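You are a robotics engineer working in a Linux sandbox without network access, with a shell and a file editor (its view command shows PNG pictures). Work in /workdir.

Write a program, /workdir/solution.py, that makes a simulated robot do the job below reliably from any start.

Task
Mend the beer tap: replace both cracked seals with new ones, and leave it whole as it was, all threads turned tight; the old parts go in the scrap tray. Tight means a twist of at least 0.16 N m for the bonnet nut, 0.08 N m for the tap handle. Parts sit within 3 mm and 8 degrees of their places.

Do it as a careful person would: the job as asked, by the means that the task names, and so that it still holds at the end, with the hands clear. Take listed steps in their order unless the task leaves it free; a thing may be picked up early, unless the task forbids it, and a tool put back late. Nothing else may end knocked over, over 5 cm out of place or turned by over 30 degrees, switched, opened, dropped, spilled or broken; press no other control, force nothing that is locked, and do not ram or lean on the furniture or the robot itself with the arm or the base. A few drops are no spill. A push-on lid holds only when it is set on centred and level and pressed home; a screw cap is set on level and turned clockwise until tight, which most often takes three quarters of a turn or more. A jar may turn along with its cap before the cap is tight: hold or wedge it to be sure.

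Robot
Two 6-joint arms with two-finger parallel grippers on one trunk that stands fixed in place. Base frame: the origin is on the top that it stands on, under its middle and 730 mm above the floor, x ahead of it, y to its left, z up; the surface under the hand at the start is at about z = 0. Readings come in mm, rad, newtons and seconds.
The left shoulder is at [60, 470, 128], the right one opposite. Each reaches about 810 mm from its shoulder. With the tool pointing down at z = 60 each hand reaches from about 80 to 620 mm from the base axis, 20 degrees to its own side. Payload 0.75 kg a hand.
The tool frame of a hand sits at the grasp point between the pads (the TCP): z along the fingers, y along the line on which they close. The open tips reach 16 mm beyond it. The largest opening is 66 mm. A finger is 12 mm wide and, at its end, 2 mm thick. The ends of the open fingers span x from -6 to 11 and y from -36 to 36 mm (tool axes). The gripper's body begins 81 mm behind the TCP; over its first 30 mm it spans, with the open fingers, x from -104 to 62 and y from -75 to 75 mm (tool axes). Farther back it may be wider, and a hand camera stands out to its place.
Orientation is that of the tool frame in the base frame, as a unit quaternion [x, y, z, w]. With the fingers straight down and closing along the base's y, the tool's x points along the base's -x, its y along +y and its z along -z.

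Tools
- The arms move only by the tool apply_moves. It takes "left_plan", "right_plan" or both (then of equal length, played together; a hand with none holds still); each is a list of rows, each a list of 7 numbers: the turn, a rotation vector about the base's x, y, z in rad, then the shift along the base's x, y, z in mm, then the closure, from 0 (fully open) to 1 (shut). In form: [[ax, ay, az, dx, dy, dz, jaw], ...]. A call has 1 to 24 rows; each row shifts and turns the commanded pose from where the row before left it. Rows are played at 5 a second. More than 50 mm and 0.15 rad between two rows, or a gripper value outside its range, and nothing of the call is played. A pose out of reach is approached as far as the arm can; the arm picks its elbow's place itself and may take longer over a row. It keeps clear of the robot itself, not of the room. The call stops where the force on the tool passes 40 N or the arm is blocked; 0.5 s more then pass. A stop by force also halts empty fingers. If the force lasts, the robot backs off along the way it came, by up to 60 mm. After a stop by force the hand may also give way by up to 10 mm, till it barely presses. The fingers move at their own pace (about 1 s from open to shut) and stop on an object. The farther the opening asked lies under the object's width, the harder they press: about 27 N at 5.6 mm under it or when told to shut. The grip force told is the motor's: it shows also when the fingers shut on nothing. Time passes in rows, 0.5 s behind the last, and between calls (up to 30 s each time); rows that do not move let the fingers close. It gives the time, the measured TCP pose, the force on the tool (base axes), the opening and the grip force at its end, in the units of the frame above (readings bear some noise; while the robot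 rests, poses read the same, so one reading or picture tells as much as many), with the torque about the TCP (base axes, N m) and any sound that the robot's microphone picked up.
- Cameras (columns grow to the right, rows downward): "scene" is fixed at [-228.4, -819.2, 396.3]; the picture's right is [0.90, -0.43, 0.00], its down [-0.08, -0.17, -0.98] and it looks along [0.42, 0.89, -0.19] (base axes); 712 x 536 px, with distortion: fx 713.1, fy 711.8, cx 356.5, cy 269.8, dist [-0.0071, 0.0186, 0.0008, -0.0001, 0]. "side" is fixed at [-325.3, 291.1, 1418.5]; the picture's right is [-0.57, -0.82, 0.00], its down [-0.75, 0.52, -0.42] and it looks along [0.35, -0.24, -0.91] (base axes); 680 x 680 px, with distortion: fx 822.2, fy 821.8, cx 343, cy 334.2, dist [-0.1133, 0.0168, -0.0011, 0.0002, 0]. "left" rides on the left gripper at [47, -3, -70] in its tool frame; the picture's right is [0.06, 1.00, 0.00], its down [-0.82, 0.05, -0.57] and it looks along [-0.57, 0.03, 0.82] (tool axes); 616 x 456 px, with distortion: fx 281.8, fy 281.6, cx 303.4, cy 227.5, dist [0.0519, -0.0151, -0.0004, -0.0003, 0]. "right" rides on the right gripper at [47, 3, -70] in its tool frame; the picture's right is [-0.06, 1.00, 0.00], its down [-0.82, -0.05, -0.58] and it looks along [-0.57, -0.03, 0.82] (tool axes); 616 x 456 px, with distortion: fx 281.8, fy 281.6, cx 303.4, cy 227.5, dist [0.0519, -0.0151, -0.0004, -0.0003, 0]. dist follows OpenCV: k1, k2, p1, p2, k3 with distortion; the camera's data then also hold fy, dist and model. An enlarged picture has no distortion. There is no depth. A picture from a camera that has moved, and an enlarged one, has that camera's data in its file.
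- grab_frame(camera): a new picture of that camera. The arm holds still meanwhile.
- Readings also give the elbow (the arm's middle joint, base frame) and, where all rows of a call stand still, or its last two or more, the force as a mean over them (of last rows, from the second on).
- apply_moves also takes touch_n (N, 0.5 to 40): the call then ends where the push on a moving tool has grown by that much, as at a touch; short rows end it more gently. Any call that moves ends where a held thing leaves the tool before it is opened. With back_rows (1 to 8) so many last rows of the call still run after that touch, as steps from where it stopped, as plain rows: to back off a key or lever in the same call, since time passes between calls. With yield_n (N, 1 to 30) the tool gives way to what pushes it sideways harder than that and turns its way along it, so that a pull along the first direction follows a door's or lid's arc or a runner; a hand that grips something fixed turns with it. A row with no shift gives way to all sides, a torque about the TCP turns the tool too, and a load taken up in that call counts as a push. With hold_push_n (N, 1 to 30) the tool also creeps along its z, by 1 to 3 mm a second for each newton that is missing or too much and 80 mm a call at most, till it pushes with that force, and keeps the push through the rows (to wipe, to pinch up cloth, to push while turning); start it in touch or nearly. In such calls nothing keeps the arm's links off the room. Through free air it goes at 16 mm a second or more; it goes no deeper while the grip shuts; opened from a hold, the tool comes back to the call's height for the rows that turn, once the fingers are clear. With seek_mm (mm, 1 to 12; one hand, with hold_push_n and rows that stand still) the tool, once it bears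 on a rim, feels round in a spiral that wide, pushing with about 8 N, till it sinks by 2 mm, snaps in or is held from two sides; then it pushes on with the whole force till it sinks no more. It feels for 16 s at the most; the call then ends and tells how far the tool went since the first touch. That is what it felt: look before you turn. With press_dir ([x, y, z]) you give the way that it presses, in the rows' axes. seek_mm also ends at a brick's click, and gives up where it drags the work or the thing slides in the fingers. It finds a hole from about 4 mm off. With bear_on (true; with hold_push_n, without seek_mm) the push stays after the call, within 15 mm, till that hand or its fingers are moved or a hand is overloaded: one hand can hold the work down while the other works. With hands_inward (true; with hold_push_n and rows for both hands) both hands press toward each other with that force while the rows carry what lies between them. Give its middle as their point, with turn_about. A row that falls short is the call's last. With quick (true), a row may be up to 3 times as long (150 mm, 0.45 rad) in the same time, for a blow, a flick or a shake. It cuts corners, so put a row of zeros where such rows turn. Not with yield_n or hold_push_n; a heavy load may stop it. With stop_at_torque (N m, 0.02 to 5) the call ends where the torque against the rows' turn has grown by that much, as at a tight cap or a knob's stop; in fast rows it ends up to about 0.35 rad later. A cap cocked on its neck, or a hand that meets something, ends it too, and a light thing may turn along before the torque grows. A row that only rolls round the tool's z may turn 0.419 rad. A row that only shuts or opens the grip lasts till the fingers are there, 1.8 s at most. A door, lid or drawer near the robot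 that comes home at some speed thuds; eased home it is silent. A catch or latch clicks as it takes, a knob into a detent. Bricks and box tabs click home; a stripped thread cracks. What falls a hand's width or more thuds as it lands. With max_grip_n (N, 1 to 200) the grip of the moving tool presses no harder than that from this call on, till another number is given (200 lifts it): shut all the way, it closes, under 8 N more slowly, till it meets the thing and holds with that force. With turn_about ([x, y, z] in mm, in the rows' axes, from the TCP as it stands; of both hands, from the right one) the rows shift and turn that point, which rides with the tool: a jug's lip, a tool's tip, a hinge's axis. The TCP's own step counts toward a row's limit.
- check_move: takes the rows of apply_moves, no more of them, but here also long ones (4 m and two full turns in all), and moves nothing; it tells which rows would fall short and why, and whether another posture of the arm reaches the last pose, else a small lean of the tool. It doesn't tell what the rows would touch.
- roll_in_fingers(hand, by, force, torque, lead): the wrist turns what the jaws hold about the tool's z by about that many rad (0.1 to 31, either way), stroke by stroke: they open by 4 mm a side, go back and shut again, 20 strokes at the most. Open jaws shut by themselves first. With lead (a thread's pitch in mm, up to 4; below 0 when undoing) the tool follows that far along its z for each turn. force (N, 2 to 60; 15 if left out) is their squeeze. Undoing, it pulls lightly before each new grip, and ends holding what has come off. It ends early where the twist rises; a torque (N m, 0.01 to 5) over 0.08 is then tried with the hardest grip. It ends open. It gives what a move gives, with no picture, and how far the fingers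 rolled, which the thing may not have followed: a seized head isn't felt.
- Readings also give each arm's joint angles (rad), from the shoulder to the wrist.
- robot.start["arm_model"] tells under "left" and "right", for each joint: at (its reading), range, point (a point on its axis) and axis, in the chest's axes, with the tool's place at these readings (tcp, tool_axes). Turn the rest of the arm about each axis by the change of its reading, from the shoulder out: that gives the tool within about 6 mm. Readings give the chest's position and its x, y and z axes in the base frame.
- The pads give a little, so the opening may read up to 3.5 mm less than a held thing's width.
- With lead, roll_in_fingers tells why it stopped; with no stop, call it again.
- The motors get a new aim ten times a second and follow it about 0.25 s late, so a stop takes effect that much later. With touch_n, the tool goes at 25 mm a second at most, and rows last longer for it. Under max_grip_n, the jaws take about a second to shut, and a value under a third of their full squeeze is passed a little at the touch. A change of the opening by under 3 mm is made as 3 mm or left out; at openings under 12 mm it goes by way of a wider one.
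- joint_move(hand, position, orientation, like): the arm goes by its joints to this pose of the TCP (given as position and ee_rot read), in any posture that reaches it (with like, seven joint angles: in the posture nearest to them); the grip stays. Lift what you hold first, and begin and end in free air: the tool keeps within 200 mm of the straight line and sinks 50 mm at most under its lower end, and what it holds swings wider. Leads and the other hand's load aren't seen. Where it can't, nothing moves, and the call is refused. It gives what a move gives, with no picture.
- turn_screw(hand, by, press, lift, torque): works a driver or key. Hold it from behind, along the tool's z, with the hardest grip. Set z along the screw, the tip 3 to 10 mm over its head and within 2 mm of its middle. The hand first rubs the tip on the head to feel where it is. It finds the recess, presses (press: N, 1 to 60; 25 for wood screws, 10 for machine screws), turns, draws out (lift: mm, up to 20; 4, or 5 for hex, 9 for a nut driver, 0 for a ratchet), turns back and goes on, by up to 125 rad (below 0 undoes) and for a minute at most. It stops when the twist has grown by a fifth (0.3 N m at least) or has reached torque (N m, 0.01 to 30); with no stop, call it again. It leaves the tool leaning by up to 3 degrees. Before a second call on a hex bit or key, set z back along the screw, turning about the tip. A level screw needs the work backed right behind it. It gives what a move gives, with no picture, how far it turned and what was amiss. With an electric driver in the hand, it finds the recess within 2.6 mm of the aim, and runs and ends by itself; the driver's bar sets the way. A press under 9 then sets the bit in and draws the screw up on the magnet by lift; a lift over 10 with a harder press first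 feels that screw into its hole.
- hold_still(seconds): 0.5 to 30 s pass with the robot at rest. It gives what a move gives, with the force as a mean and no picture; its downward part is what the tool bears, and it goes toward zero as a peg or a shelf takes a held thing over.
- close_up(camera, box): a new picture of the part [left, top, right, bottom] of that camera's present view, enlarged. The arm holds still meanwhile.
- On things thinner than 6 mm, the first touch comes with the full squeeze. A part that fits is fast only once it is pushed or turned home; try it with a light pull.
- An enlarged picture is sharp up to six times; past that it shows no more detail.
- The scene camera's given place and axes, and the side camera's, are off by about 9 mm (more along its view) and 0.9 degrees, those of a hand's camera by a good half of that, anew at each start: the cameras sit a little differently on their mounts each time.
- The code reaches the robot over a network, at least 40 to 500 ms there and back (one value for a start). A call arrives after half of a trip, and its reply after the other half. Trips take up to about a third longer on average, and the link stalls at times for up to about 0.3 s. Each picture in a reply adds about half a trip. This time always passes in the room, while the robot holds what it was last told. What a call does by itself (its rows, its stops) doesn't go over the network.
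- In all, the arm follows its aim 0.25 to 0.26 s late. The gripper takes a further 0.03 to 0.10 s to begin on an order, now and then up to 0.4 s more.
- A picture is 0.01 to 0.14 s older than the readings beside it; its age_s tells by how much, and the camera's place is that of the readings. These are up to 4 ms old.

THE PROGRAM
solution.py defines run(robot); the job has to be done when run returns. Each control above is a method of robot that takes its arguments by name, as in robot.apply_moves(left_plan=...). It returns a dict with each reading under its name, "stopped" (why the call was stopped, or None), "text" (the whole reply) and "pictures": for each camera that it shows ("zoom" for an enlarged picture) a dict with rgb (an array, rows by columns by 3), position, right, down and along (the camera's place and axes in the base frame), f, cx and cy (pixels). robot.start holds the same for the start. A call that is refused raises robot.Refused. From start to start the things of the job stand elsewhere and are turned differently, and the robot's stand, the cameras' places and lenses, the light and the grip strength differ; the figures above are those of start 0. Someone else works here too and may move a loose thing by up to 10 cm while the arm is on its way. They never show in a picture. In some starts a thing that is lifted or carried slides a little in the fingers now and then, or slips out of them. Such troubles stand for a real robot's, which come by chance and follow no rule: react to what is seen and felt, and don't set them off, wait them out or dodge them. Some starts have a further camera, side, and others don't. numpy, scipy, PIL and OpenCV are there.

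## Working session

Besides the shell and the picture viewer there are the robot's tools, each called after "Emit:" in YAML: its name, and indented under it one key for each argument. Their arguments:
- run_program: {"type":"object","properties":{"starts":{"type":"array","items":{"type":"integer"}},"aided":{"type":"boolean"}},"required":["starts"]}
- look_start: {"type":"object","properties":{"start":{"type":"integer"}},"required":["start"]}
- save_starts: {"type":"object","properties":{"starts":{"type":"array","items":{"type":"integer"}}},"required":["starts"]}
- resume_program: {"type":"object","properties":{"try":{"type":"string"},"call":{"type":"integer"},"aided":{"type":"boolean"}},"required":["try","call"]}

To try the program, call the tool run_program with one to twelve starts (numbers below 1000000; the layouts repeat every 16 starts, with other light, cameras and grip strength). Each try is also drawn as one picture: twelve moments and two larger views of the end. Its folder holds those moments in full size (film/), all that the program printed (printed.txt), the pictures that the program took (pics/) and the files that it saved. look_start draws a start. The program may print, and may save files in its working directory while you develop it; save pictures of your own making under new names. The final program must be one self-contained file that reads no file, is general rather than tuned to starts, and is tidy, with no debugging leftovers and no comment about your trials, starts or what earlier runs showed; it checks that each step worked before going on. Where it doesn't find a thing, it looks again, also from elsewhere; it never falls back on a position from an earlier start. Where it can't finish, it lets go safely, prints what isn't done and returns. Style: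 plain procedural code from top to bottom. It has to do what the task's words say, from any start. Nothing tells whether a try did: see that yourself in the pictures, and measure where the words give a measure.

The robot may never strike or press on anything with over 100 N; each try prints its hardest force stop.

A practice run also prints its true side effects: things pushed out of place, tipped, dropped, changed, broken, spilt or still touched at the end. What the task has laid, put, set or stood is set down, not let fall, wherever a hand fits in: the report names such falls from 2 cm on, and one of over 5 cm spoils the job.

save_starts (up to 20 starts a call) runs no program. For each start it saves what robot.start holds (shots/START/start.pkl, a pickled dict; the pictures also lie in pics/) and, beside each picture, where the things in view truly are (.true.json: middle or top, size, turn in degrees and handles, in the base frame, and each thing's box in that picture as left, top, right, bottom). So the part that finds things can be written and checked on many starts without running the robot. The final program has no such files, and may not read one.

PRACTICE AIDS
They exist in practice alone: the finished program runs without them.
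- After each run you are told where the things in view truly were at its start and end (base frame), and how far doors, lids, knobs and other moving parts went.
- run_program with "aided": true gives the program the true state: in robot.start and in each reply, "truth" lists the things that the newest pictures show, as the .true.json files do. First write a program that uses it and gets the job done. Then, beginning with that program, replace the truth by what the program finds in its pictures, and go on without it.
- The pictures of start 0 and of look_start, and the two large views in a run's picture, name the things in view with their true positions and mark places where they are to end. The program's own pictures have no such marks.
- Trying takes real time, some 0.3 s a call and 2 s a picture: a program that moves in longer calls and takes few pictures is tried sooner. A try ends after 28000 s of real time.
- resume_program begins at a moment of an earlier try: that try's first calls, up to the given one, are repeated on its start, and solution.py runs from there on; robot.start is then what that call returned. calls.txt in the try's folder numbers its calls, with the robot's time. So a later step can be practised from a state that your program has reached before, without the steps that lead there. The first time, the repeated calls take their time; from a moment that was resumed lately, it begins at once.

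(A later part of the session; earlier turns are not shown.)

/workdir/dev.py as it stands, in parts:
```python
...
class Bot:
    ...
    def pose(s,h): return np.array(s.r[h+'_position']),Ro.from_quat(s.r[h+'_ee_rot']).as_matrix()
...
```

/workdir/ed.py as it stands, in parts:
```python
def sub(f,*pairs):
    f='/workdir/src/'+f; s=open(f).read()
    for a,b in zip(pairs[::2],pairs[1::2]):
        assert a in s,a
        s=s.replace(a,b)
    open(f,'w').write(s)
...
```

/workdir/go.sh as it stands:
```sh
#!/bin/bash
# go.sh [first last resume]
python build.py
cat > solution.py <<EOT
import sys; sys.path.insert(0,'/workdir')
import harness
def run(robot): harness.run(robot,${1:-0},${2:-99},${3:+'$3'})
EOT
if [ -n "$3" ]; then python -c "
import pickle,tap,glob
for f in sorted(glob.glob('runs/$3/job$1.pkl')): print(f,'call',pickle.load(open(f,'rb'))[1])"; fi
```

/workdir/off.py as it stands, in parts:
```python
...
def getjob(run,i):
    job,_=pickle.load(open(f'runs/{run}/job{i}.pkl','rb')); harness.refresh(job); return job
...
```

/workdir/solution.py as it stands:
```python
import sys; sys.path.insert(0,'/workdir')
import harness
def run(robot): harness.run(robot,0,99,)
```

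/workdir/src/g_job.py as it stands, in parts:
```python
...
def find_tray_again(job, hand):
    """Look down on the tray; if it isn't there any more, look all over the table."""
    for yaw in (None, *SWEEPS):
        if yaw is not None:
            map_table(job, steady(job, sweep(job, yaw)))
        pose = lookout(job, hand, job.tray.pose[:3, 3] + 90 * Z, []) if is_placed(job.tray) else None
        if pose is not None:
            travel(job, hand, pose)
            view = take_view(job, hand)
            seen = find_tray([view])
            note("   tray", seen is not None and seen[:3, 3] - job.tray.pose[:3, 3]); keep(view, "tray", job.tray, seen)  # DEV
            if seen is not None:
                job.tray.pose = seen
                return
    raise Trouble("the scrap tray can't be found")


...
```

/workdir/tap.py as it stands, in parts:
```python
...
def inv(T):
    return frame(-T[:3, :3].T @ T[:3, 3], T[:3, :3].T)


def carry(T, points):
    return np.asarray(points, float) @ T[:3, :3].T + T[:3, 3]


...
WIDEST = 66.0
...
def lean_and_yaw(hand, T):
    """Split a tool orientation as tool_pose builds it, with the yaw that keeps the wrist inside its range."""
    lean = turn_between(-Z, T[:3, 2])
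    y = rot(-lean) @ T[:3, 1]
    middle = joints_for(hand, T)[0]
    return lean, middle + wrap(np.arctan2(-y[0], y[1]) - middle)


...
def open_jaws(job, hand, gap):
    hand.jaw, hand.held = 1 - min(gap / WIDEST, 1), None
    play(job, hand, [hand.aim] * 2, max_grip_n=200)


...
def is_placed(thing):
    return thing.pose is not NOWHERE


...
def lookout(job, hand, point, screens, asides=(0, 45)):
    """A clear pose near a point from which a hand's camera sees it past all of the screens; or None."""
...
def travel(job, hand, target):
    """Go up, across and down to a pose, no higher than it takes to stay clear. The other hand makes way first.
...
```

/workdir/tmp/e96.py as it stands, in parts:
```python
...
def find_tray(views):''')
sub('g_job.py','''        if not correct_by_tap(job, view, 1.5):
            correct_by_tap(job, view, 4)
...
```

```bash
cd /workdir && cat nt.sh; cat runs/089_start152/printed.txt | head; for r in 163 179 148 149 150 151 152 153 154 155 156 157; do echo "== $r"; ./nt.sh 089_start$r 0 2000 zzz | grep "twists" | cut -c1-170; done; ./nt.sh 089_start152 0 2000 zzz | grep "tray"; grep -n "def find_tray" -A32 src/e_see.py; cat harness.py | head -80
```

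```text
#!/bin/bash
# nt.sh RUN a b
awk -v a=${2:-0} -v b=${3:-9999} '$1+0>=a && $1+0<=b && $1 ~ /^[0-9]+$/' runs/$1/notes.txt | grep -v "${4:-travel}" | tr -s ' ' | cut -c1-230
done 866
326  scrap tray can't be found | 481  scrap tray can't be found
== 163
631 twists [20.0 21.0 7.0 28.0 27.0 33.0]
643 twists [24.0 35.0 34.0 38.0 27.0 34.0]
718 twists [13.0 17.0 20.0 27.0 40.0 43.0]
== 179
657 twists [24.0 33.0 30.0 50.0 49.0 60.0]
738 twists [7.0 18.0 18.0 23.0 37.0 40.0]
== 148
535 twists [24.0 31.0 59.0 77.0 73.0 71.0]
608 twists [-2.0 14.0 26.0 38.0 41.0 50.0]
== 149
570 twists [22.0 35.0 33.0 34.0 59.0 81.0]
649 twists [5.0 7.0 9.0 18.0 25.0 41.0]
== 150
517 twists [14.0 30.0 39.0 50.0 70.0 59.0]
596 twists [4.0 10.0 15.0 19.0 30.0 49.0]
== 151
531 twists [10.0 21.0 24.0 31.0 31.0 37.0]
542 twists [24.0 27.0 26.0 35.0 39.0 41.0]
620 twists [17.0 21.0 16.0 20.0 30.0 28.0]
== 152
758 twists [18.0 18.0 25.0 32.0 28.0 32.0]
833 twists [6.0 7.0 18.0 23.0 31.0 53.0]
== 153
518 twists [13.0 30.0 61.0 65.0 57.0 51.0]
646 twists [-1.0 4.0 17.0 30.0 37.0 47.0]
== 154
591 twists [12.0 34.0 41.0 50.0 53.0 47.0]
665 twists [13.0 18.0 17.0 33.0 27.0 38.0]
== 155
552 twists [19.0 36.0 35.0 39.0 43.0 44.0]
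625 twists [6.0 14.0 26.0 45.0 46.0 33.0]
== 156
527 twists [10.0 31.0 40.0 59.0 60.0 69.0]
600 twists [-1.0 13.0 21.0 19.0 29.0 39.0]
== 157
527 twists [21.0 29.0 28.0 18.0 12.0 28.0]
538 twists [31.0 58.0 57.0 65.0 23.0 31.0]
549 twists [10.0 38.0 33.0 32.0 32.0 41.0]
626 twists [6.0 17.0 35.0 35.0 40.0 47.0]
196 tray [-12.5 -12.5 0.0]
239 tray False
268 tray False
297 tray False
326 tray False
326 TROUBLE the scrap tray can't be found
357 tray [-5.0 -2.5 0.0]
394 tray False
423 tray False
452 tray False
481 tray False
481 TROUBLE the scrap tray can't be found
362:def find_tray(views):
363-    pose, score = find_outline(views, rectangle(-65, 65, 50, 24, RED, CELL), np.radians(np.arange(0, 180, 5)))
364-    return pose if score > 0.45 else None
365-
366-
367-def on_plane(view, uv, height):
368-    ray = view.pose[:3, :3] @ [*((uv - view.centre) / view.f), 1]
369-    return view.pose[:3, 3] + ray * (height - view.pose[2, 3]) / min(ray[2], -0.05)
370-
371-
372-def spots_of(job, views, part):
373-    """Places on the table where something of a part's colour shows that is no other known thing; first where most views show it in its size."""
374-    known = [job.leaflet] + [other for other in job.parts if other is not part and (part.looks != RED or other.looks == RED)]
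375-    if part.looks == DARK:
376-        known += [job.robot_body, Thing(pose=job.tap.pose, bounds=job.tap.bounds[1:])]
377-    if part.looks == SHINY:
378-        known += [job.robot_body, job.tap, job.block, job.tray]
379-    size, spots = part.width * max(part.width, np.ptp(part.bounds[0][:, 2])), []
380-    for view in views:
381-        brightness, warmth, redness = cv2.split(view.channels)
382-        like = {RED: (redness > 0.55) & (redness > 0.7 * warmth), DARK: (brightness < 0.5) & (redness < 0.55),
383-                SHINY: (brightness > 0.3) & (warmth < 0.3)}[part.looks] & (shaded(view, known).hidden == 0)
384-        _, _, stats, centres = cv2.connectedComponentsWithStats(cv2.morphologyEx(like.astype(np.uint8), cv2.MORPH_CLOSE, np.ones((5, 5))))
385-        for area, uv in zip(stats[1:, cv2.CC_STAT_AREA], centres[1:]):
386-            point = on_plane(view, uv, 8)
387-            area = area * (carry(inv(view.pose), point)[2] / view.f) ** 2
388-            if 40 < area < 5 * size and np.all((point > TABLE[0, 0])[:2] & (point < TABLE[-1, -1])[:2]):
389-                spots.append((min(area / size, size / area), point))
390-    places = []
391-    for _, point in sorted(spots, key=lambda spot: -spot[0] - sum(likeness for likeness, other in spots if norm(other - spot[1]) < 16)):
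392-        if all(norm(point - place) > 23 for place in places):
393-            places.append(point)
394-    return places
import sys,pickle,traceback,json,os
import dev,devlog,tap
from devlog import note
def run(robot,first=0,last=99,resume=None,extra=None):
    robot=dev.Rec(robot); robot.base=0; devlog.ROBOT[0]=robot; devlog.ON[0]=True
    tap.print=lambda *a: None
    try:
        if resume and '*' in resume:
            import glob,re
            def far(f):
                j=pickle.load(open(f,'rb'))[0]
                return sum(tap.norm(h.read[:3,3]-robot.start[h.name+'_position']) for h in j.hands)
            f=min(glob.glob(f'/workdir/runs/{resume}/job*.pkl'),key=far); resume=f.split('/')[-2]; n=last-first; first=int(re.findall(r'job(\d+)',f)[0]); last=first+n
            print('resumed',resume,first,round(far(f),1))
        if resume:
            job,robot.base=pickle.load(open(f'/workdir/runs/{resume}/job{first}.pkl','rb')); job.robot=robot; refresh(job)
        else: job=tap.begin(robot)
        steps=tap.steps_of(job)
        for i,(name,step,part) in list(enumerate(steps))[first:last]:
            note('==',i,name); tap.persist(job,step,part); truth(robot)
            job.robot=None; pickle.dump((job,devlog.ncalls()),open(f'job{i+1}.pkl','wb')); job.robot=robot
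        if extra: extra(job)
        elif last>len(steps):
            for h in job.hands: tap.park(job,h)
        print('done',devlog.ncalls())
    except Exception as e:
        note(traceback.format_exc()); print(devlog.ncalls(),[l for l in devlog.LINES if ' == ' in l[:9]][-1:],repr(e), '' if isinstance(e,tap.Trouble) else traceback.format_exc()[-600:])
    finally:
        print(' | '.join(l.replace('TROUBLE the','') for l in devlog.LINES if 'TROUBLE' in l[:14])[:400])
        robot.save(); devlog.flush()
def truth(robot):
    for n,k,r in robot.log[::-1]:
        if r.get('truth') and n=='close_up':
            note('   TRUTH',str([(t['name'][-6:],*map(int,t['centre']),int(t['yaw']),t.get('tilt')) for t in r['truth'] if 'centre' in t and any(x in t['name'] for x in('handle','lever','nut','seal'))]).replace(', ',',').replace("'",'')); return

def refresh(job):
    class R:
        start={'pictures':{h:{'f':1,'cx':1,'cy':1,'rgb':tap.np.zeros((1,1,3))} for h in('left','right')}}
    tr,sw=tap.take_readings,tap.swing_to; tap.take_readings=tap.swing_to=lambda *a:None
    new=tap.begin(R); tap.take_readings,tap.swing_to=tr,sw
    things=lambda j:[j.tap,j.tray,j.block,j.leaflet,j.robot_body]+j.parts
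    for a,b in zip(things(job),things(new)):
        vars(a).update({**vars(b),'pose':tap.NOWHERE if a.pose[2,3]<-1000 else a.pose})
    for k,v in vars(new).items(): vars(job).setdefault(k,v)
    for a,b in zip(job.hands,new.hands):
        for k,v in vars(b).items(): vars(a).setdefault(k,v)
        a.calibrated=True
```

```bash
cd /workdir && sed -n 300,365p src/e_see.py; cat off.py | head -40; cat devlog.py | head -50; ls runs/089_start152 | head -40 | tr '\n' ' '
```

```text
    """The place and turn on the table at which a level outline of straight edges fits the views best, and how well."""
    maps = [from_above(view, edges[0, 2]) for view in views]
    slope = sum(change * seen[..., None] for _, change, seen in maps) / np.maximum(sum(seen for _, _, seen in maps), 1)[..., None]
    size = int(norm(edges[:, :2]).max() / CELL) + 2
    best = (frame(), -1.0)
    for yaw in yaws:
        turned, score = carry_edges(on_table(0, 0, yaw), edges), 0
        for out in np.unique(turned[:, 6:], axis=0):
            kernel = np.zeros((2 * size + 1,) * 2, np.float32)
            cells = np.round(turned[np.all(turned[:, 6:] == out, 1), :2] / CELL).astype(int) + size
            np.add.at(kernel, tuple(cells.T), 1 / len(edges))
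            evidence = np.clip(response(out[0] * slope[0] + out[1] * slope[1], out[3]) / 0.25, -0.3, 1)
            score = score + cv2.filter2D(evidence.astype(np.float32), -1, kernel, borderType=cv2.BORDER_CONSTANT)
        if score.max() > best[1]:
            best = on_table(*TABLE.reshape(-1, 3)[score.argmax(), :2], yaw), score.max()
    return best


def find_tap(job, views):
    """Find the tap in views that were taken before anything was known, and correct their poses by it. Tells whether it was found."""
    sightings = []
    for view in views:
        plate, score = find_outline([view], rectangle(-60, 60, 60, 6, GREY, CELL), np.radians(np.arange(0, 90, 5)))
        if score > 0.35:
            fits = [fit_thing(view, assembly(plate @ on_table(0, 0, yaw) @ frame(-25 * X), job.fitted), [], [0.06] * 3 + [15] * 3, 25 * X, 10)
                    for yaw in np.arange(4) * np.pi / 2]
            T, share, count = max(fits, key=lambda fit: fit[1] * fit[2])
            view.q = share, count, score, [round(f[1], 2) for f in fits]  # DEV
            if share > 0.75 and count > 100 and tilt_of(T) < 0.15:
                sightings.append((count, view, inv(T) @ view.pose))
    if not sightings:
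        return False
    best = max(sightings, key=lambda sighting: sighting[0])
    sightings = [s for s in sightings if abs(heading(s[1].pose @ inv(s[2]) @ best[2] @ inv(best[1].pose))) < 0.3]
    marks = [[0, 0, 0], [40, 0, 0], [0, 40, 0]]
    seen = np.vstack([carry(camera @ inv(view.hand.mount), marks) for _, view, camera in sightings]) @ [1, 1j, 0]
    read = np.vstack([carry(view.read, marks) for _, view, _ in sightings]) @ [1, 1j, 0]
    yaw = np.angle(np.vdot(seen - seen.mean(), read - read.mean()))
    place = read.mean() - np.exp(1j * yaw) * seen.mean()
    job.tap = make_tap(on_table(place.real, place.imag, yaw))
    for _, view, camera in sorted(sightings, key=lambda sighting: sighting[0]):
        adopt(view, job.tap.pose @ camera)
    return True


def adopt(view, camera):
    """Take this as the true pose of the view's camera, and learn from it how its hand's readings err."""
    tool = camera @ inv(view.hand.mount)
    view.pose, view.hand.shift, view.hand.twist = camera, tool[:3, 3] - view.read[:3, 3], tool[:3, :3] @ view.read[:3, :3].T


def place_robot(job, view):
    """The tap is placed by readings that err, so the robot stands a little off the origin: find the stand of its mast, if a view shows it."""
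    edges = seen_edges(view, job.robot_body)
    fits = [fit_edges(view, frame([x, y, 0]), edges, frame(), [0.001] * 3 + [10, 10, 0.1], 0 * Z, (5, 3, 2, 1.5))
            for x, y in product(range(-16, 17, 8), repeat=2)]
    T, share, count = max(fits, key=lambda fit: fit[1])
    if share > 0.95 and count > 30:
        job.robot_body.pose = T
        note("   robot", T[:3, 3], share, count)  # DEV


def find_tray(views):
    pose, score = find_outline(views, rectangle(-65, 65, 50, 24, RED, CELL), np.radians(np.arange(0, 180, 5)))
    return pose if score > 0.45 else None

import pickle,harness,tap,numpy as np
from tap import *
np.set_printoptions(precision=1,suppress=True,linewidth=200)
def getjob(run,i):
    job,_=pickle.load(open(f'runs/{run}/job{i}.pkl','rb')); harness.refresh(job); return job
def blockers(job,T,gap,skip=()):
    P=carry(T,gripper_points(gap)); o={'table':5*P[:,2].min()}
    for t in [job.tap,job.leaflet,job.tray,job.block,job.robot_body]+job.parts:
        if t not in skip:
            for k,b in enumerate(t.bounds): o[t.name+str(k)]=box_distance(b,carry(inv(t.pose),P)).min()
    return [(k,round(float(v),1)) for k,v in sorted(o.items(),key=lambda x:x[1])[:3]]
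import numpy as np, cv2, pickle
LINES=[]; IMS=[]; ROBOT=[None]; ON=[False]
def fmt(x):
    if isinstance(x,np.ndarray): return '['+' '.join(('%.1f'%v) for v in x.ravel())+']'
    if isinstance(x,float): return '%.2f'%x
    return str(x)
def ncalls(): return ROBOT[0].base+len(ROBOT[0].log)-1 if ROBOT[0] else 0
def note(*a): LINES.append('%d '%ncalls()+' '.join(map(fmt,a)))
def keep(v,label,thing=None,T=None,extra=None):
    if not ON[0]: return
    pickle.dump(dict(rgb=cv2.imencode('.png',v.rgb)[1],hidden=cv2.imencode('.png',v.hidden)[1],f=v.f,centre=v.centre,pose=v.pose,label=label,name=thing.name,prior=thing.pose,T=T,extra=extra,call=getattr(v,'call',None)),open('view_%04d_%d.pkl'%(ncalls(),len(IMS)),'wb'))
    im=v.rgb.copy(); im[v.hidden>0]=im[v.hidden>0]//2+np.array([0,0,40],np.uint8)
    for uv,found in getattr(v,'debug',[])[-1:]:
        for p,f in zip(uv,found): cv2.circle(im,tuple((p*16).astype(int)),24,(0,255,0) if f else (255,0,255),-1,cv2.LINE_AA,4)
    cv2.putText(im,'%d %s'%(ncalls(),label),(5,445),0,.9,(255,255,0),2)
    cv2.imwrite('fit_%04d_%d.jpg'%(ncalls(),len(IMS)),im[...,::-1]); IMS.append(label)
def flush(): open('notes.txt','w').write('\n'.join(LINES)+'\n')
def audit(job,hand):
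    if not ON[0] or not hand.held: return
    tr=ROBOT[0].log[-1][2].get('truth'); part=hand.held
    if not tr or abs(part.pose[:2,3]-job.tap.pose[:2,3]).max()>10: return
    key={'lever':'tap lever'}.get(part.name,part.name.replace('upper ','').replace('lower ',''))
    import tap
    mid=tap.middle_of(part); C=[np.array(t['centre']) for t in tr if t['name']==key and 'centre' in t]
    if not C: return
    c=min(C,key=lambda c:np.linalg.norm(c-mid)); t0=np.round(job.tap.pose[:3,3]/25)*25
    e=(mid-job.tap.pose[:3,3])-(c-t0)
    note('   ERR',part.name,e,'tool',tap.true_pose(hand)[:3,:3].T@e)
calls.txt film film.png fit_0033_0.jpg fit_0033_1.jpg fit_0033_2.jpg fit_0033_3.jpg fit_0033_4.jpg fit_0033_5.jpg fit_0033_6.jpg fit_0033_7.jpg fit_0038_8.jpg fit_0042_9.jpg fit_0047_10.jpg fit_0049_11.jpg fit_0055_12.jpg fit_0057_13.jpg fit_0101_14.jpg fit_0106_15.jpg fit_0115_16.jpg fit_0119_17.jpg fit_0121_18.jpg fit_0126_19.jpg fit_0128_20.jpg fit_0180_21.jpg fit_0184_22.jpg fit_0193_23.jpg fit_0196_24.jpg fit_0200_25.jpg fit_0202_26.jpg fit_0207_27.jpg fit_0209_28.jpg fit_0222_29.jpg fit_0225_30.jpg fit_0236_31.jpg fit_0239_32.jpg fit_0265_33.jpg fit_0265_34.jpg fit_0265_35.jpg fit_0265_36.jpg 
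```

```bash
cd /workdir && python - <<'E'
import cv2,glob,numpy as np
fs=[glob.glob(f'runs/089_start152/fit_{n:04d}_*.jpg')[0] for n in (196,239,268,297,357,394)]
ims=[cv2.resize(cv2.imread(f),(500,370)) for f in fs]
cv2.imwrite('tmp/m.png',np.vstack([np.hstack(ims[:3]),np.hstack(ims[3:])]))
E
sed -n 280,300p src/e_see.py; grep -n "def map_table" -A25 src/e_see.py
```

```text
    part.pose = T
    rest(job, hand, part)
    return True


# ---------------------------------------------------------------- the table from above
CELL = 2.5
TABLE = np.stack(np.meshgrid(np.arange(-120, 560, CELL), np.arange(-480, 480, CELL), [0], indexing="ij"), -1)[:, :, 0]


def from_above(view, height):
    """A view's channels on a level plane, their change along x and y, and where that plane is seen."""
    points = TABLE + height * Z
    uv = pixels(view, points)
    seen = in_view(view, uv, 1) & (carry(inv(view.pose), points)[..., 2] > 30)
    flat = cv2.GaussianBlur(sample(view.channels, uv), (0, 0), 0.8)
    return flat, 4 * np.array(np.gradient(flat, axis=(0, 1))), cv2.erode(seen.astype(np.uint8), np.ones((5, 5))) > 0


def find_outline(views, edges, yaws):
    """The place and turn on the table at which a level outline of straight edges fits the views best, and how well."""
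406:def map_table(job, views):
407-    """Place the leaflet, the tray and the block, and note where the table is bare."""
408-    clear = [shaded(view, [job.tap] + job.parts) for view in views]
409-    edge, score = find_outline(clear, line((0, -210, 2), (0, 210, 2), -X, GREY, 168), np.radians(np.arange(-45, 46, 1.5)))
410-    job.dbg = [score]  # DEV
411-    if score > 0.3:
412-        job.leaflet.pose = edge @ frame(R=rot(0.63 * Y))
413-    tray = find_tray([shaded(view, [job.leaflet]) for view in views])
414-    if tray is not None:
415-        job.tray.pose = tray
416-    clear = [shaded(view, [job.leaflet, job.tray, job.robot_body]) for view in clear]
417-    block, score = find_outline(clear, rectangle(-60, 60, 32.5, 15, ANY, CELL), np.radians(np.arange(0, 180, 5)))
418-    job.dbg += [score]  # DEV
419-    if score > 0.3:
420-        job.block.pose = block
421-    job.bare = bare_table(clear)
422-
423-
```

View /workdir/tmp/m.png

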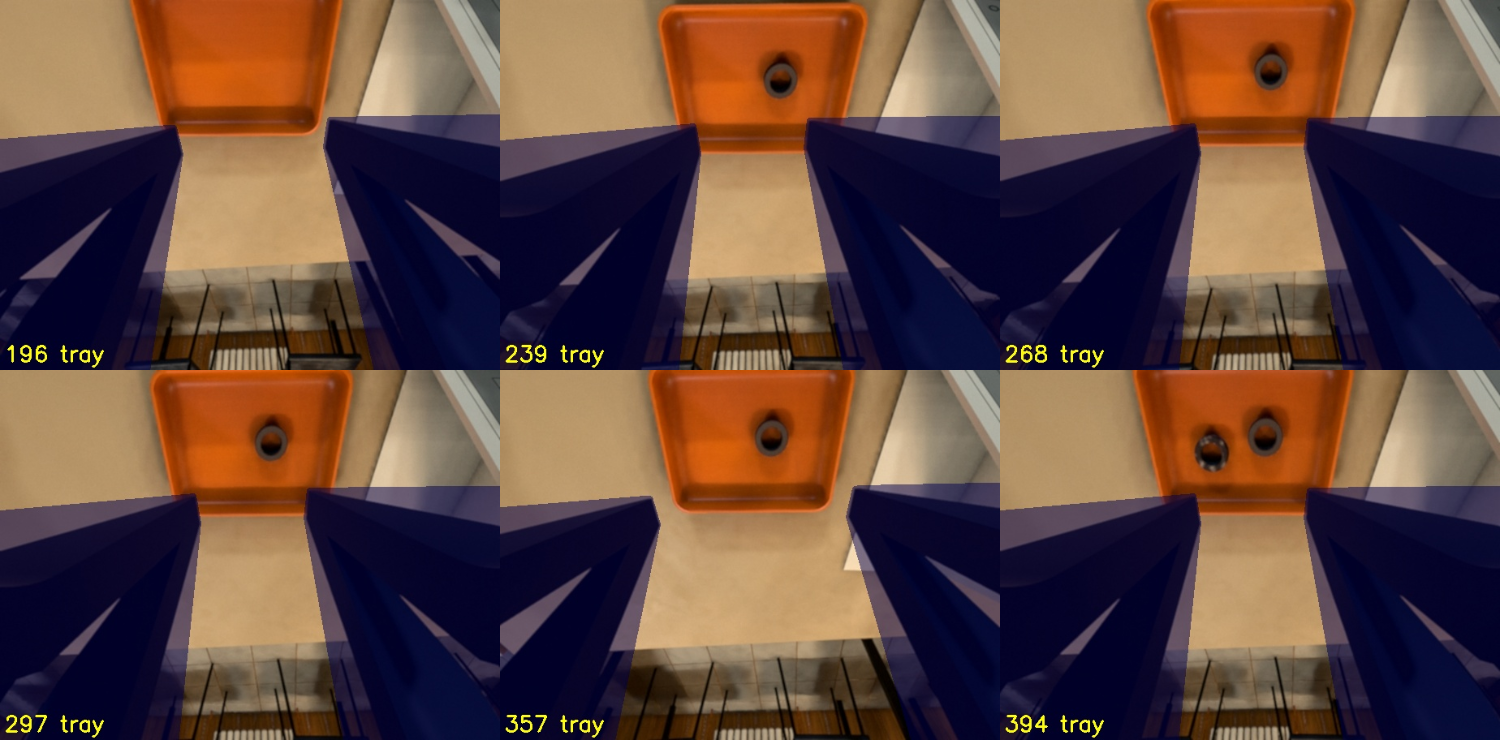

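```bash
cd /workdir && cat src/f_plan.py
```

```text
# ---------------------------------------------------------------- planning
SPINS = np.radians(np.arange(0, 360, 15))
UPRIGHT, LEANS, STEEP = (0,), np.radians([0, 8, -8, 16, -16, 24, -24, 32, -32]), np.radians([45, -45, 35, -35, 55, -55, 65, -65])
DRAW = 23  # how far a closing finger draws a ring
HARD = 22  # the cost from which a grip is better avoided
ROBOT_AS_READ = make_robot()  # where the robot takes its body to be, and won't let a hand go


def clearance(job, hand, poses, gap, skip=(), load=np.zeros((0, 3))):
    """How near the gripper, at each of these poses and with the points load in it, comes to anything."""
    body = np.vstack([gripper_points(gap), load])
    points = np.array([carry(T, body) for T in poses])
    nearest = 5 * points[..., 2].min(1)
    others = [make_gripper(true_pose(other)) for other in job.hands if other is not hand and other.held and other.parked]
    for thing in [job.tap, job.leaflet, job.tray, job.block, job.robot_body, ROBOT_AS_READ] + job.parts + others:
        if thing not in skip:
            local = carry(inv(thing.pose), points)
            nearest = np.min([nearest] + [box_distance(box, local).min(1) for box in thing.bounds], 0)
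    return nearest


def grip_on(part, spin, lean):
    """The tool's pose in a part's frame, spun about the part's axis and leant about the line on which the fingers close."""
    return frame(part.hold * Z, rot(spin * Z) @ rot(lean * Y) @ np.diag([-1.0, 1, -1])) @ frame(-np.array(part.pad))


def grip_lean(hand):
    return norm(turn_between(-Z, hand.grip[:3, 2]))


def is_tipped(part):
    return tilt_of(part.pose) > 0.9


def opening_for(part):
    return part.width + 16


def pose_costs(job, hand, part, poses, rise, gap=None):
    """How unfit each tool pose is for working on a part from rise mm above: infinite if out of reach or blocked."""
    costs = np.full(len(poses), np.inf)
    fit = [i for i, T in enumerate(poses) if in_reach(hand, T) and in_reach(hand, raised(T, rise))]
    if fit:
        room = np.min([clearance(job, hand, [raised(poses[i], h) for i in fit], gap or opening_for(part), [part]) for h in (0, 15, rise)], 0)
        for i, free in zip(fit, room):
            elbow = joints_for(hand, as_read(hand, raised(poses[i], rise + 2 * SLACK)))[2]
            lean, yaw = lean_and_yaw(hand, poses[i])
            if free > 2.5:
                failures = sum(norm(T[:3, 3] - poses[i][:3, 3]) < 10 and norm(rotvec(T[:3, :3].T @ poses[i][:3, :3])) < 0.2 for T in job.failed)
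                strain = 8 * max(0.7 - elbow, 0) + 20 * max(elbow - 2.35, 0)
                costs[i] = 30 / min(free, 15) + strain + 7 * norm(lean) + 0.3 * abs(wrap(yaw)) + 4 * failures
    return costs


def rise_for(job, part, pose):
    """How far a part at this pose has to be lifted to come clear."""
    if norm(pose[:2, 3] - job.tap.pose[:2, 3]) > 10:
        return 45
    tops = [outline_points(thing)[:, 2].max() for thing in [job.tap] + job.fitted if thing is not part]
    return max(max(tops) - pose[2, 3] - part.bounds[0][0, 2] + 18, 35)


def is_screened(things, eye, point):
    ray = np.linspace(point, eye, 60)[5:] + 8 * np.array([X, -X, Y, -Y])[:, None]
    return any(is_inside(thing, ray).any() for thing in things)


def best_grip(job, hand, part, goals, leans):
    """The grip that keeps a part in sight and suits both where it lies and, spun as need be, one of its goals. Returns it with its cost.

    The lever is best gripped in line with its blade, which has the least room that way: it can't swivel across the pads.
    """
    best, screens = (None, np.inf), [thing for thing in [job.tap] + job.parts if thing is not part and part not in job.fitted]
    for lean in leans:
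        grips = [grip_on(part, spin, lean) for spin in SPINS]
        costs = pose_costs(job, hand, part, [part.pose @ grip for grip in grips], rise_for(job, part, part.pose))
        costs += 6 * np.abs(np.cos(SPINS)) * (part is job.lever)
        for i in np.flatnonzero(costs < best[1]):
            costs[i] += 25 * is_screened(screens, (raised(part.pose @ grips[i], 35) @ hand.mount)[:3, 3], middle_of(part) + 5 * Z)
        if goals and costs.min() < best[1]:
            costs += pose_costs(job, hand, part, [goal @ grip for goal in goals for grip in grips], rise_for(job, part, goals[0])).min()
        if costs.min() < best[1]:
            best = grips[costs.argmin()], costs.min()
    return best


def best_nudge(job, hand, ring):
    """The tool's pose in a ring's frame from which one closing finger can best shift it to where there is room, and the cost.

    That finger stands in the bore of a lying ring, and before the top of one that stands on its rim.
    """
    if is_tipped(ring):
        spins = np.arctan2(ring.pose[1, 2], ring.pose[0, 2]) + np.radians([90, -90, 75, -75, 105, -105])
        level, aside, drawn = frame(middle_of(ring) + 2 * Z), WIDEST / 2 - 14, 0
    else:
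        spins, level, aside, drawn = np.radians(np.arange(0, 360, 5)), frame(middle_of(ring) - Z), WIDEST / 2 + 1, DRAW
    ways = [(level @ grip_on(ring, spin, lean), side * Y) for spin, lean, side in product(spins, LEANS[:7], (-1, 1))]
    costs = sum(pose_costs(job, hand, ring, [T @ frame(far * way) for T, way in ways], 45, WIDEST) for far in (aside, aside + drawn)) / 2
    T, way = ways[costs.argmin()]
    return inv(ring.pose) @ T @ frame(aside * way), costs.min()


def best_goal(job, hand, goals):
    """The first goal at which the hand can well put the held part, or else the best, spun about its axis to suit the hand."""
    best = None, np.inf
    for goal in goals:
        spun = [goal @ frame(R=rot(spin * Z)) for spin in SPINS]
        costs = pose_costs(job, hand, hand.held, [T @ hand.grip for T in spun], rise_for(job, hand.held, goal))
        if costs.min() < best[1]:
            best = spun[costs.argmin()], costs.min()
        if best[1] < 5 + 7 * grip_lean(hand):
            break
    if best[0] is None:
        raise Trouble(f"there is no way to bring the {hand.held.name} to its place")
    return best[0]


def lookout(job, hand, point, screens, asides=(0, 45)):
    """A clear pose near a point from which a hand's camera sees it past all of the screens; or None."""
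    outward = np.cross(unit([*(point[:2] - hand.shoulder[:2]), 0]), Z)
    for lean, further, aside in sorted(product((0, 0.35, 0.7), (0, 50, 100, 150), asides), key=lambda way: np.dot(way, [200, 1, 1])):
        poses = [tool_pose(point, yaw, lean * outward) @ frame([-aside, 0, -60 - further]) for yaw in sorted(wrap(SPINS[::2]), key=abs)]
        poses = [T for T in poses if in_reach(hand, T, 0.5)]
        for T, room in zip(poses, clearance(job, hand, poses, WIDEST) if poses else ()):
            if room > 15 and not is_screened(screens, (T @ hand.mount)[:3, 3], point):
                return T
    return None


def free_spots(job, part, hands, near):
    """Poses on bare table at which each of these hands has room to work on a part: near a point, but not beside a cramped seal."""
    cells, bare = TABLE[::4, ::4].reshape(-1, 3), job.bare[::4, ::4].ravel()
    room = np.min([bare + 20, norm(cells - job.tap.pose[:3, 3]) - 50, cells[:, 0] - 55], 0)
    for thing in [job.tap, job.leaflet, job.tray, job.block] + [other for other in job.parts if other is not part]:
        distance = np.min([box_distance(box, carry(inv(thing.pose), cells + 10 * Z)) for box in thing.bounds], 0)
        room = np.minimum(room, distance - 12 * (thing in job.parts or thing is job.leaflet))
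    cramped = [seal for seal in job.new if seal is not part and seal not in job.fitted and norm(middle_of(seal) - job.tap.pose[:3, 3]) < 120]
    crowding = sum(np.maximum(160 - norm(cells - middle_of(seal)), 0) for seal in cramped)
    order = np.argsort(norm(cells[:, :2] - near[:2]) - 4 * np.minimum(room, 60) + 3 * crowding)
    for cell in cells[order[room[order] > 42]]:
        poses = [frame(cell) @ grip_on(part, spin, 0) for spin in SPINS[::2]]
        if all(pose_costs(job, hand, part, poses, 45).min() < 7 for hand in hands):
            yield frame(cell)


def tray_spots(job):
    return [job.tray.pose @ frame([x, y, 4]) for y in (0, 12, -12) for x in (19, -19, 32, -32)
            if all(norm(carry(job.tray.pose, [x, y, 9]) - middle_of(part)) > 33 for part in job.parts)]


def routes(hand, here, target):
    """Ways from one pose to another, as the corners between them: ever higher, and ever wider around the mast, turning early or late."""
    for bulge in (None, 50 * X, 100 * X, 60 * hand.side * Y, 150 * X, 120 * hand.side * Y):
        for height in np.arange(min(here[2, 3], target[2, 3]), 370, 15):
            a, b = (raised(end, max(height - end[2, 3], 0)) for end in (here, target))
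            if bulge is None:
                yield [a, b]
            else:
                t = np.clip(a[1, 3] / (a[1, 3] - b[1, 3] + 1e-9), 0.2, 0.8) if bulge[0] else 0.5
                yield from ([a, frame(a[:3, 3] + t * (b[:3, 3] - a[:3, 3]) + bulge, end[:3, :3]), b] for end in (b, a))


def travel(job, hand, target):
    """Go up, across and down to a pose, no higher than it takes to stay clear. The other hand makes way first.

    Into a narrow place the hand goes down slowly, after a look at the tap.
    """
    for other in job.hands:
        if other is not hand and not other.parked:
            park(job, other)
    here, best = true_pose(hand), None
    load = carry(inv(here), outline_points(hand.held)) if hand.held else np.zeros((0, 3))
    for route in routes(hand, here, target):
        poses = route[:1] + [T for a, b in zip(route, route[1:]) for T in poses_between(hand, a, b, 15)]
        places = np.array(poses)[:, :2, 3]
        enough = np.minimum(20, 2.5 + 0.3 * np.minimum(norm(places - places[0]), norm(places - places[-1])))
        spare = clearance(job, hand, [raised(T, -SLACK) for T in poses], hand.gap, [hand.held], load) - enough
        merit = min(spare.min(), 0) - 100 * np.mean([not in_reach(hand, T, 0.25) for T in poses])
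        if best is None or merit > best[0] + 1:
            best = merit, route
        if merit > -1:
            break
    route = best[1]
    note("   travel", hand.name, target[:3, 3], "via", np.array(route)[:, 2, 3], "merit", best[0])  # DEV
    hand.parked = False
    straight_up = raised(sent_pose(hand), route[0][2, 3] - here[2, 3])
    if route[-1][2, 3] > target[2, 3] + 10 and clearance(job, hand, [target], hand.gap, [hand.held], load)[0] < 12:
        stopped = steer(job, hand, [straight_up, straight_up] + route[1:])
        sight_tap(job, hand)
        stopped = stopped or steer(job, hand, [route[-1], route[-1], target], 8)
    else:
        stopped = steer(job, hand, [straight_up, straight_up] + route[1:] + [route[-1], target])
    if stopped:
        raise Trouble(f"the {hand.name} arm was stopped on its way: {stopped}")


def park(job, hand):
    travel(job, hand, tool_pose([230, hand.side * 360, 200], 0))
    hand.parked = True
```

```bash
cd /workdir && cat src/d_arm.py
```

```text
# ---------------------------------------------------------------- arms
UPPER_ARM, FOREARM, WRIST, LONGEST = 305.94, 300.0, 199.7, 599.0
WIDEST = 66.0
SLACK = 12  # how far friction lets a hand hang under the height it is sent to
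MOST_LAG = np.array([8, 8, 14, 0.06, 0.06, 0.03])


def make_hand(robot, name, side):
    """A hand's true pose is the read one, shifted and twisted. Its command runs ahead of the read one by lag."""
    lens = robot.start["pictures"][name]
    return SimpleNamespace(name=name, side=side, shoulder=np.array([60, side * 470.0, 128]), shift=np.zeros(3), twist=np.eye(3),
                           lag=np.zeros(6), jaw=0.0, held=None, grip=None, f=lens["f"], centre=np.array([lens["cx"], lens["cy"]]),
                           size=np.array(lens["rgb"].shape[1::-1]), gains=None, mount=None, calibrated=False)


def joints_for(hand, T):
    """Waist, shoulder, elbow, forearm roll, wrist pitch and wrist roll that put the tool at T."""
    w = T[:3, 3] - WRIST * T[:3, 2] - hand.shoulder
    waist = np.arctan2(w[1], w[0])
    elbow = np.arccos(np.clip((w @ w - UPPER_ARM ** 2 - FOREARM ** 2) / (2 * UPPER_ARM * FOREARM), -1, 1))
    shoulder = np.arctan2(norm(w[:2]), w[2]) - np.arctan2(FOREARM * np.sin(elbow), UPPER_ARM + FOREARM * np.cos(elbow))
    M = (rot(waist * Z) @ rot((shoulder + elbow) * Y)).T @ T[:3, :3]
    return np.array([waist, shoulder, elbow, np.arctan2(M[1, 2], M[0, 2]), np.arccos(M[2, 2]), np.arctan2(M[2, 1], -M[2, 0])])


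def true_pose(hand):
    return frame(hand.read[:3, 3] + hand.shift, hand.twist @ hand.read[:3, :3])


def as_read(hand, T):
    return frame(T[:3, 3] - hand.shift, hand.twist.T @ T[:3, :3])


def in_reach(hand, T, elbow=0.3):
    q = joints_for(hand, as_read(hand, T))
    past_mast = hand.side * q[0] > -np.pi / 2 or hand.side * T[1, 3] > 100
    return past_mast and elbow < q[2] < 2.6 and 0.5 < q[4] < 2.12 and abs(q[5]) < 2.95


def lean_and_yaw(hand, T):
    """Split a tool orientation as tool_pose builds it, with the yaw that keeps the wrist inside its range."""
    lean = turn_between(-Z, T[:3, 2])
    y = rot(-lean) @ T[:3, 1]
    middle = joints_for(hand, T)[0]
    return lean, middle + wrap(np.arctan2(-y[0], y[1]) - middle)


def poses_between(hand, a, b, stride):
    """Poses along the straight way from a to b, the last one being b."""
    (lean_a, yaw_a), (lean_b, yaw_b) = lean_and_yaw(hand, a), lean_and_yaw(hand, b)
    turn = norm(lean_b - lean_a) + abs(yaw_b - yaw_a)
    n = int(max(norm(b[:3, 3] - a[:3, 3]) / stride, turn / 0.14)) + 1
    return [tool_pose(a[:3, 3] + t * (b[:3, 3] - a[:3, 3]), yaw_a + t * (yaw_b - yaw_a), lean_a + t * (lean_b - lean_a))
            for t in np.arange(1, n + 1) / n]


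def take_readings(job, reply):
    for hand in job.hands:
        hand.read = frame(reply[hand.name + "_position"], Rotation.from_quat(reply[hand.name + "_ee_rot"]).as_matrix())
        hand.gap, hand.squeeze = reply[hand.name + "_finger_gap"], reply[hand.name + "_finger_force"]
        hand.push, hand.moment = reply[hand.name + "_wrist_force"][2], reply[hand.name + "_moment"][2]
        if reply.get("stopped"):
            hand.aim = hand.read
        if hand.held:
            hand.held.pose = true_pose(hand) @ inv(hand.grip)


def play(job, hand, aims, **options):
    """Command these poses one after the other. Returns why the arm was stopped, or None.

    A soft seal can set off the alarm for a lost load while it is still gripped: the move then goes on.
    """
    while aims:
        chunk, aims = aims[:24], aims[24:]
        rows = [[*rotvec(b[:3, :3] @ a[:3, :3].T).tolist(), *(b[:3, 3] - a[:3, 3]).tolist(), float(hand.jaw)]
                for a, b in zip([hand.aim] + chunk, chunk)]
        reply = job.robot.apply_moves(**{hand.name + "_plan": rows}, **options)
        hand.aim = chunk[-1]
        take_readings(job, reply)
        if reply["stopped"] or "out of reach" in reply["text"]:
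            note("STOP", hand.name, reply["stopped"] or [k + v for k, v in reply.items() if "reach" in k])  # DEV
            hand.aim = hand.read
            alarm = re.search(r"row (\d+) \((\w+) hand\): the held thing left the tool", reply["text"])
            if not alarm:
                return reply["stopped"] or "out of reach"
            loser = job.hands[alarm[2] == "right"]
            if loser.held and (loser.gap < loser.held.width - 7 or loser.squeeze < 0.5):
                part, loser.held = loser.held, None
                raise Trouble(f"the {part.name} has slipped out of the fingers")
            left_over = chunk[min(int(alarm[1]), len(chunk) - 1):]
            aims = poses_between(hand, hand.aim, left_over[0], 15) + left_over[1:] + aims
    return None


def aim_for(hand, T):
    """The command that brings the tool to a true pose, or as near as the arm stretches. The straighter the arm, the more it sags."""
    sag = np.interp(joints_for(hand, T)[2], [0.7, 1.6], [9, 1])
    aim = frame(T[:3, 3] - hand.shift + hand.lag[:3] + sag * Z, rot(hand.lag[3:]) @ hand.twist.T @ T[:3, :3])
    arm = aim[:3, 3] - WRIST * aim[:3, 2] - hand.shoulder
    return frame(-max(norm(arm) - LONGEST, 0) * unit(arm)) @ aim


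def sent_pose(hand):
    """The true pose that the present command stands for."""
    return hand.aim @ inv(aim_for(hand, true_pose(hand))) @ true_pose(hand)


def steer(job, hand, targets, stride=40, **options):
    """Go along straight lines through true poses, and come to rest."""
    aims = [hand.aim]
    for target in targets:
        aims += poses_between(hand, aims[-1], aim_for(hand, target), stride)
    return play(job, hand, aims[1:] + aims[-1:], **options)


def settle(job, hand, target, tip=0.0, within=0.6):
    """Come down on a pose in free air, again and again, till the point that lies tip along the tool's z is right over its place.

    Friction lets the joints stick anywhere near their aim: each approach shakes them loose, and its miss corrects the next.
    """
    outward = unit([*(target[:2, 3] - hand.shoulder[:2]), 0])
    above, lag = raised(target, 22) @ frame(R=rot(target[:3, :3].T @ (0.02 * outward))), hand.lag
    for attempt in range(12):
        steer(job, hand, [above, above, raised(target, 8), target], 7.5)
        now = true_pose(hand)
        error = np.r_[target[:3, 3] - now[:3, 3], rotvec(target[:3, :3] @ now[:3, :3].T)]
        hand.lag = np.clip(hand.lag + error - 0.5 * np.clip(error, -2, 2), -MOST_LAG, MOST_LAG)
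        miss = carry(target, tip * Z) - carry(now, tip * Z)
        if max(norm(miss[:2]), abs(miss[2]) / 2.5) < within * (1 + attempt / 12):
            break
        if hand.push > 15 and miss[2] < -2:
            hand.lag = lag
            raise Trouble(f"the {hand.name} hand bears on something")
    audit(job, hand)  # DEV
    note("   settled", attempt, miss, "lag", hand.lag[:3], np.degrees(hand.lag[3:]), "elbow", joints_for(hand, hand.read)[2], np.degrees(rotvec(target[:3, :3] @ now[:3, :3].T)))  # DEV
    if max(norm(miss[:2]), abs(miss[2]) / 2.5) > 2 * within + 2:
        raise Trouble(f"the {hand.name} hand doesn't get where it is sent")


def open_jaws(job, hand, gap):
    hand.jaw, hand.held = 1 - min(gap / WIDEST, 1), None
    play(job, hand, [hand.aim] * 2, max_grip_n=200)


def shut_jaws(job, hand):
    hand.jaw = 1.0
    for _ in range(6):
        before = hand.gap
        play(job, hand, [hand.aim] * 2, max_grip_n=30)
        if before - hand.gap < 0.4:
            break


def squeeze_felt(job, hand):
    forces = []
    for _ in range(3):
        play(job, hand, [hand.aim])
        forces.append(hand.squeeze)
    return np.mean(forces)


def pinch(job, hand, seal, pose):
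    """Close on a seal only as far as it takes to hold it, so that it keeps its shape. The jaws land only roughly where they are sent.

    A cracked seal comes off its seat best in a grip in which it hardly gives, so that is tried for first.
    """
    gap = seal.width - 3.6
    for attempt in range(-8 if seal in job.old and seal in job.fitted else 0, 6):
        open_jaws(job, hand, seal.width + 8)
        if not -2.5 < true_pose(hand)[2, 3] - pose[2, 3] < 1:
            settle(job, hand, pose, seal.pad[2])
        open_jaws(job, hand, gap)
        force, give = squeeze_felt(job, hand), seal.width - hand.gap
        note("   pinch", gap, hand.gap, force, true_pose(hand)[2, 3] - pose[2, 3])  # DEV
        holds = force > 3 and give < 2.6 if attempt < 0 else force > 1.4 and give < 4.8
        if holds and give > -0.3 and true_pose(hand)[2, 3] - pose[2, 3] < 1.8:
            break
        if attempt >= 0 and not holds:
            gap += 0.5 if force > 1.4 else -0.5


def swing_to(job, hand, target):
    """A move by the joints, after which the commanded pose is known exactly."""
    aim = aim_for(hand, target)
    take_readings(job, job.robot.joint_move(hand=hand.name, position=aim[:3, 3].tolist(),
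                                            orientation=Rotation.from_matrix(aim[:3, :3]).as_quat().tolist()))
    hand.aim = aim
```

```bash
cd /workdir && cat > tmp/e98.py <<'E'
from ed import *
sub('g_job.py','''        pose = lookout(job, hand, job.tray.pose[:3, 3] + 90 * Z, []) if is_placed(job.tray) else None
        if pose is not None:
            travel(job, hand, pose)
''','''        pose = lookout(job, hand, job.tray.pose[:3, 3] + 125 * Z, [], [-20]) if is_placed(job.tray) else None
        if pose is not None:
            open_jaws(job, hand, WIDEST)
            travel(job, hand, pose)
''')
E
./py tmp/e98.py; ./go.sh | tail -1; python undef.py; python - <<'E'
from off import *
import glob
for run in sorted(glob.glob('runs/089_start*')):
    job=getjob(run[5:],3); h=job.hands[1]
    T=lookout(job,h,job.tray.pose[:3,3]+125*Z,[],[-20])
    cam=T@h.mount
    P=carry(inv(cam)@job.tray.pose,[[x,y,24] for x in(-65,65) for y in(-50,50)])
    uv=P[:,:2]/P[:,2:]*h.f+h.centre
    print(run[-3:],T[:3,3],np.degrees(lean_and_yaw(h,T)[1]).round(),uv.round().astype(int).tolist())
E
```

```text
unused top set()
148 [ 117.5 -262.5  185. ] 0.0 [[240, 195], [202, 73], [383, 176], [385, 41]]
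149 [ 112.5 -185.   185. ] 0.0 [[221, 168], [238, 33], [360, 205], [414, 93]]
150 [ 270. -280.  185.] -0.0 [[267, 211], [195, 109], [406, 145], [359, 4]]
151 [ 135. -185.  185.] 0.0 [[230, 178], [224, 47], [372, 192], [406, 70]]
152 [ 267.5 -205.   185. ] 0.0 [[234, 185], [204, 47], [387, 178], [405, 34]]
153 [ 197.5 -252.5  185. ] 0.0 [[247, 196], [201, 81], [386, 165], [376, 31]]
154 [ 260. -160.  185.] 0.0 [[276, 207], [201, 118], [402, 132], [343, 4]]
155 [ 107.5 -215.   185. ] 0.0 [[229, 185], [212, 55], [373, 190], [398, 62]]
156 [ 170.  -192.5  185. ] 0.0 [[257, 199], [215, 90], [392, 170], [384, 44]]
157 [ 277.5 -165.   185. ] 0.0 [[203, 146], [244, 10], [338, 206], [404, 105]]
163 [ 150.  -262.5  185. ] 0.0 [[220, 164], [237, 25], [362, 200], [414, 85]]
179 [ 150.  -262.5  185. ] 0.0 [[215, 168], [230, 33], [355, 203], [405, 91]]
```

```bash
cd /workdir && cp -r src src_ctx14a && grep -n "note(\|keep(\|audit(\|DEV\|dbg\|open(\|truth" final.py; cp final.py solution.py; head -30 solution.py
```

```text
"""Mend the beer tap: strip it, scrap both cracked seals, fit the new ones and screw it together again.

Everything is located with the hand cameras by fitting edge models to their pictures. The tap is fixed,
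so each sight of it also tells how far a hand truly is from where its motors read it.
Lengths are in mm, angles in rad; poses are 4 x 4 matrices.
"""
import re
from itertools import islice, product
from types import SimpleNamespace

import cv2
import numpy as np
from scipy.spatial.transform import Rotation


class Trouble(Exception):
    """A step could not be done."""


# ---------------------------------------------------------------- geometry
X, Y, Z = np.eye(3)


def rot(v):
    return Rotation.from_rotvec(v).as_matrix()


def rotvec(R):
    return Rotation.from_matrix(R).as_rotvec()
```

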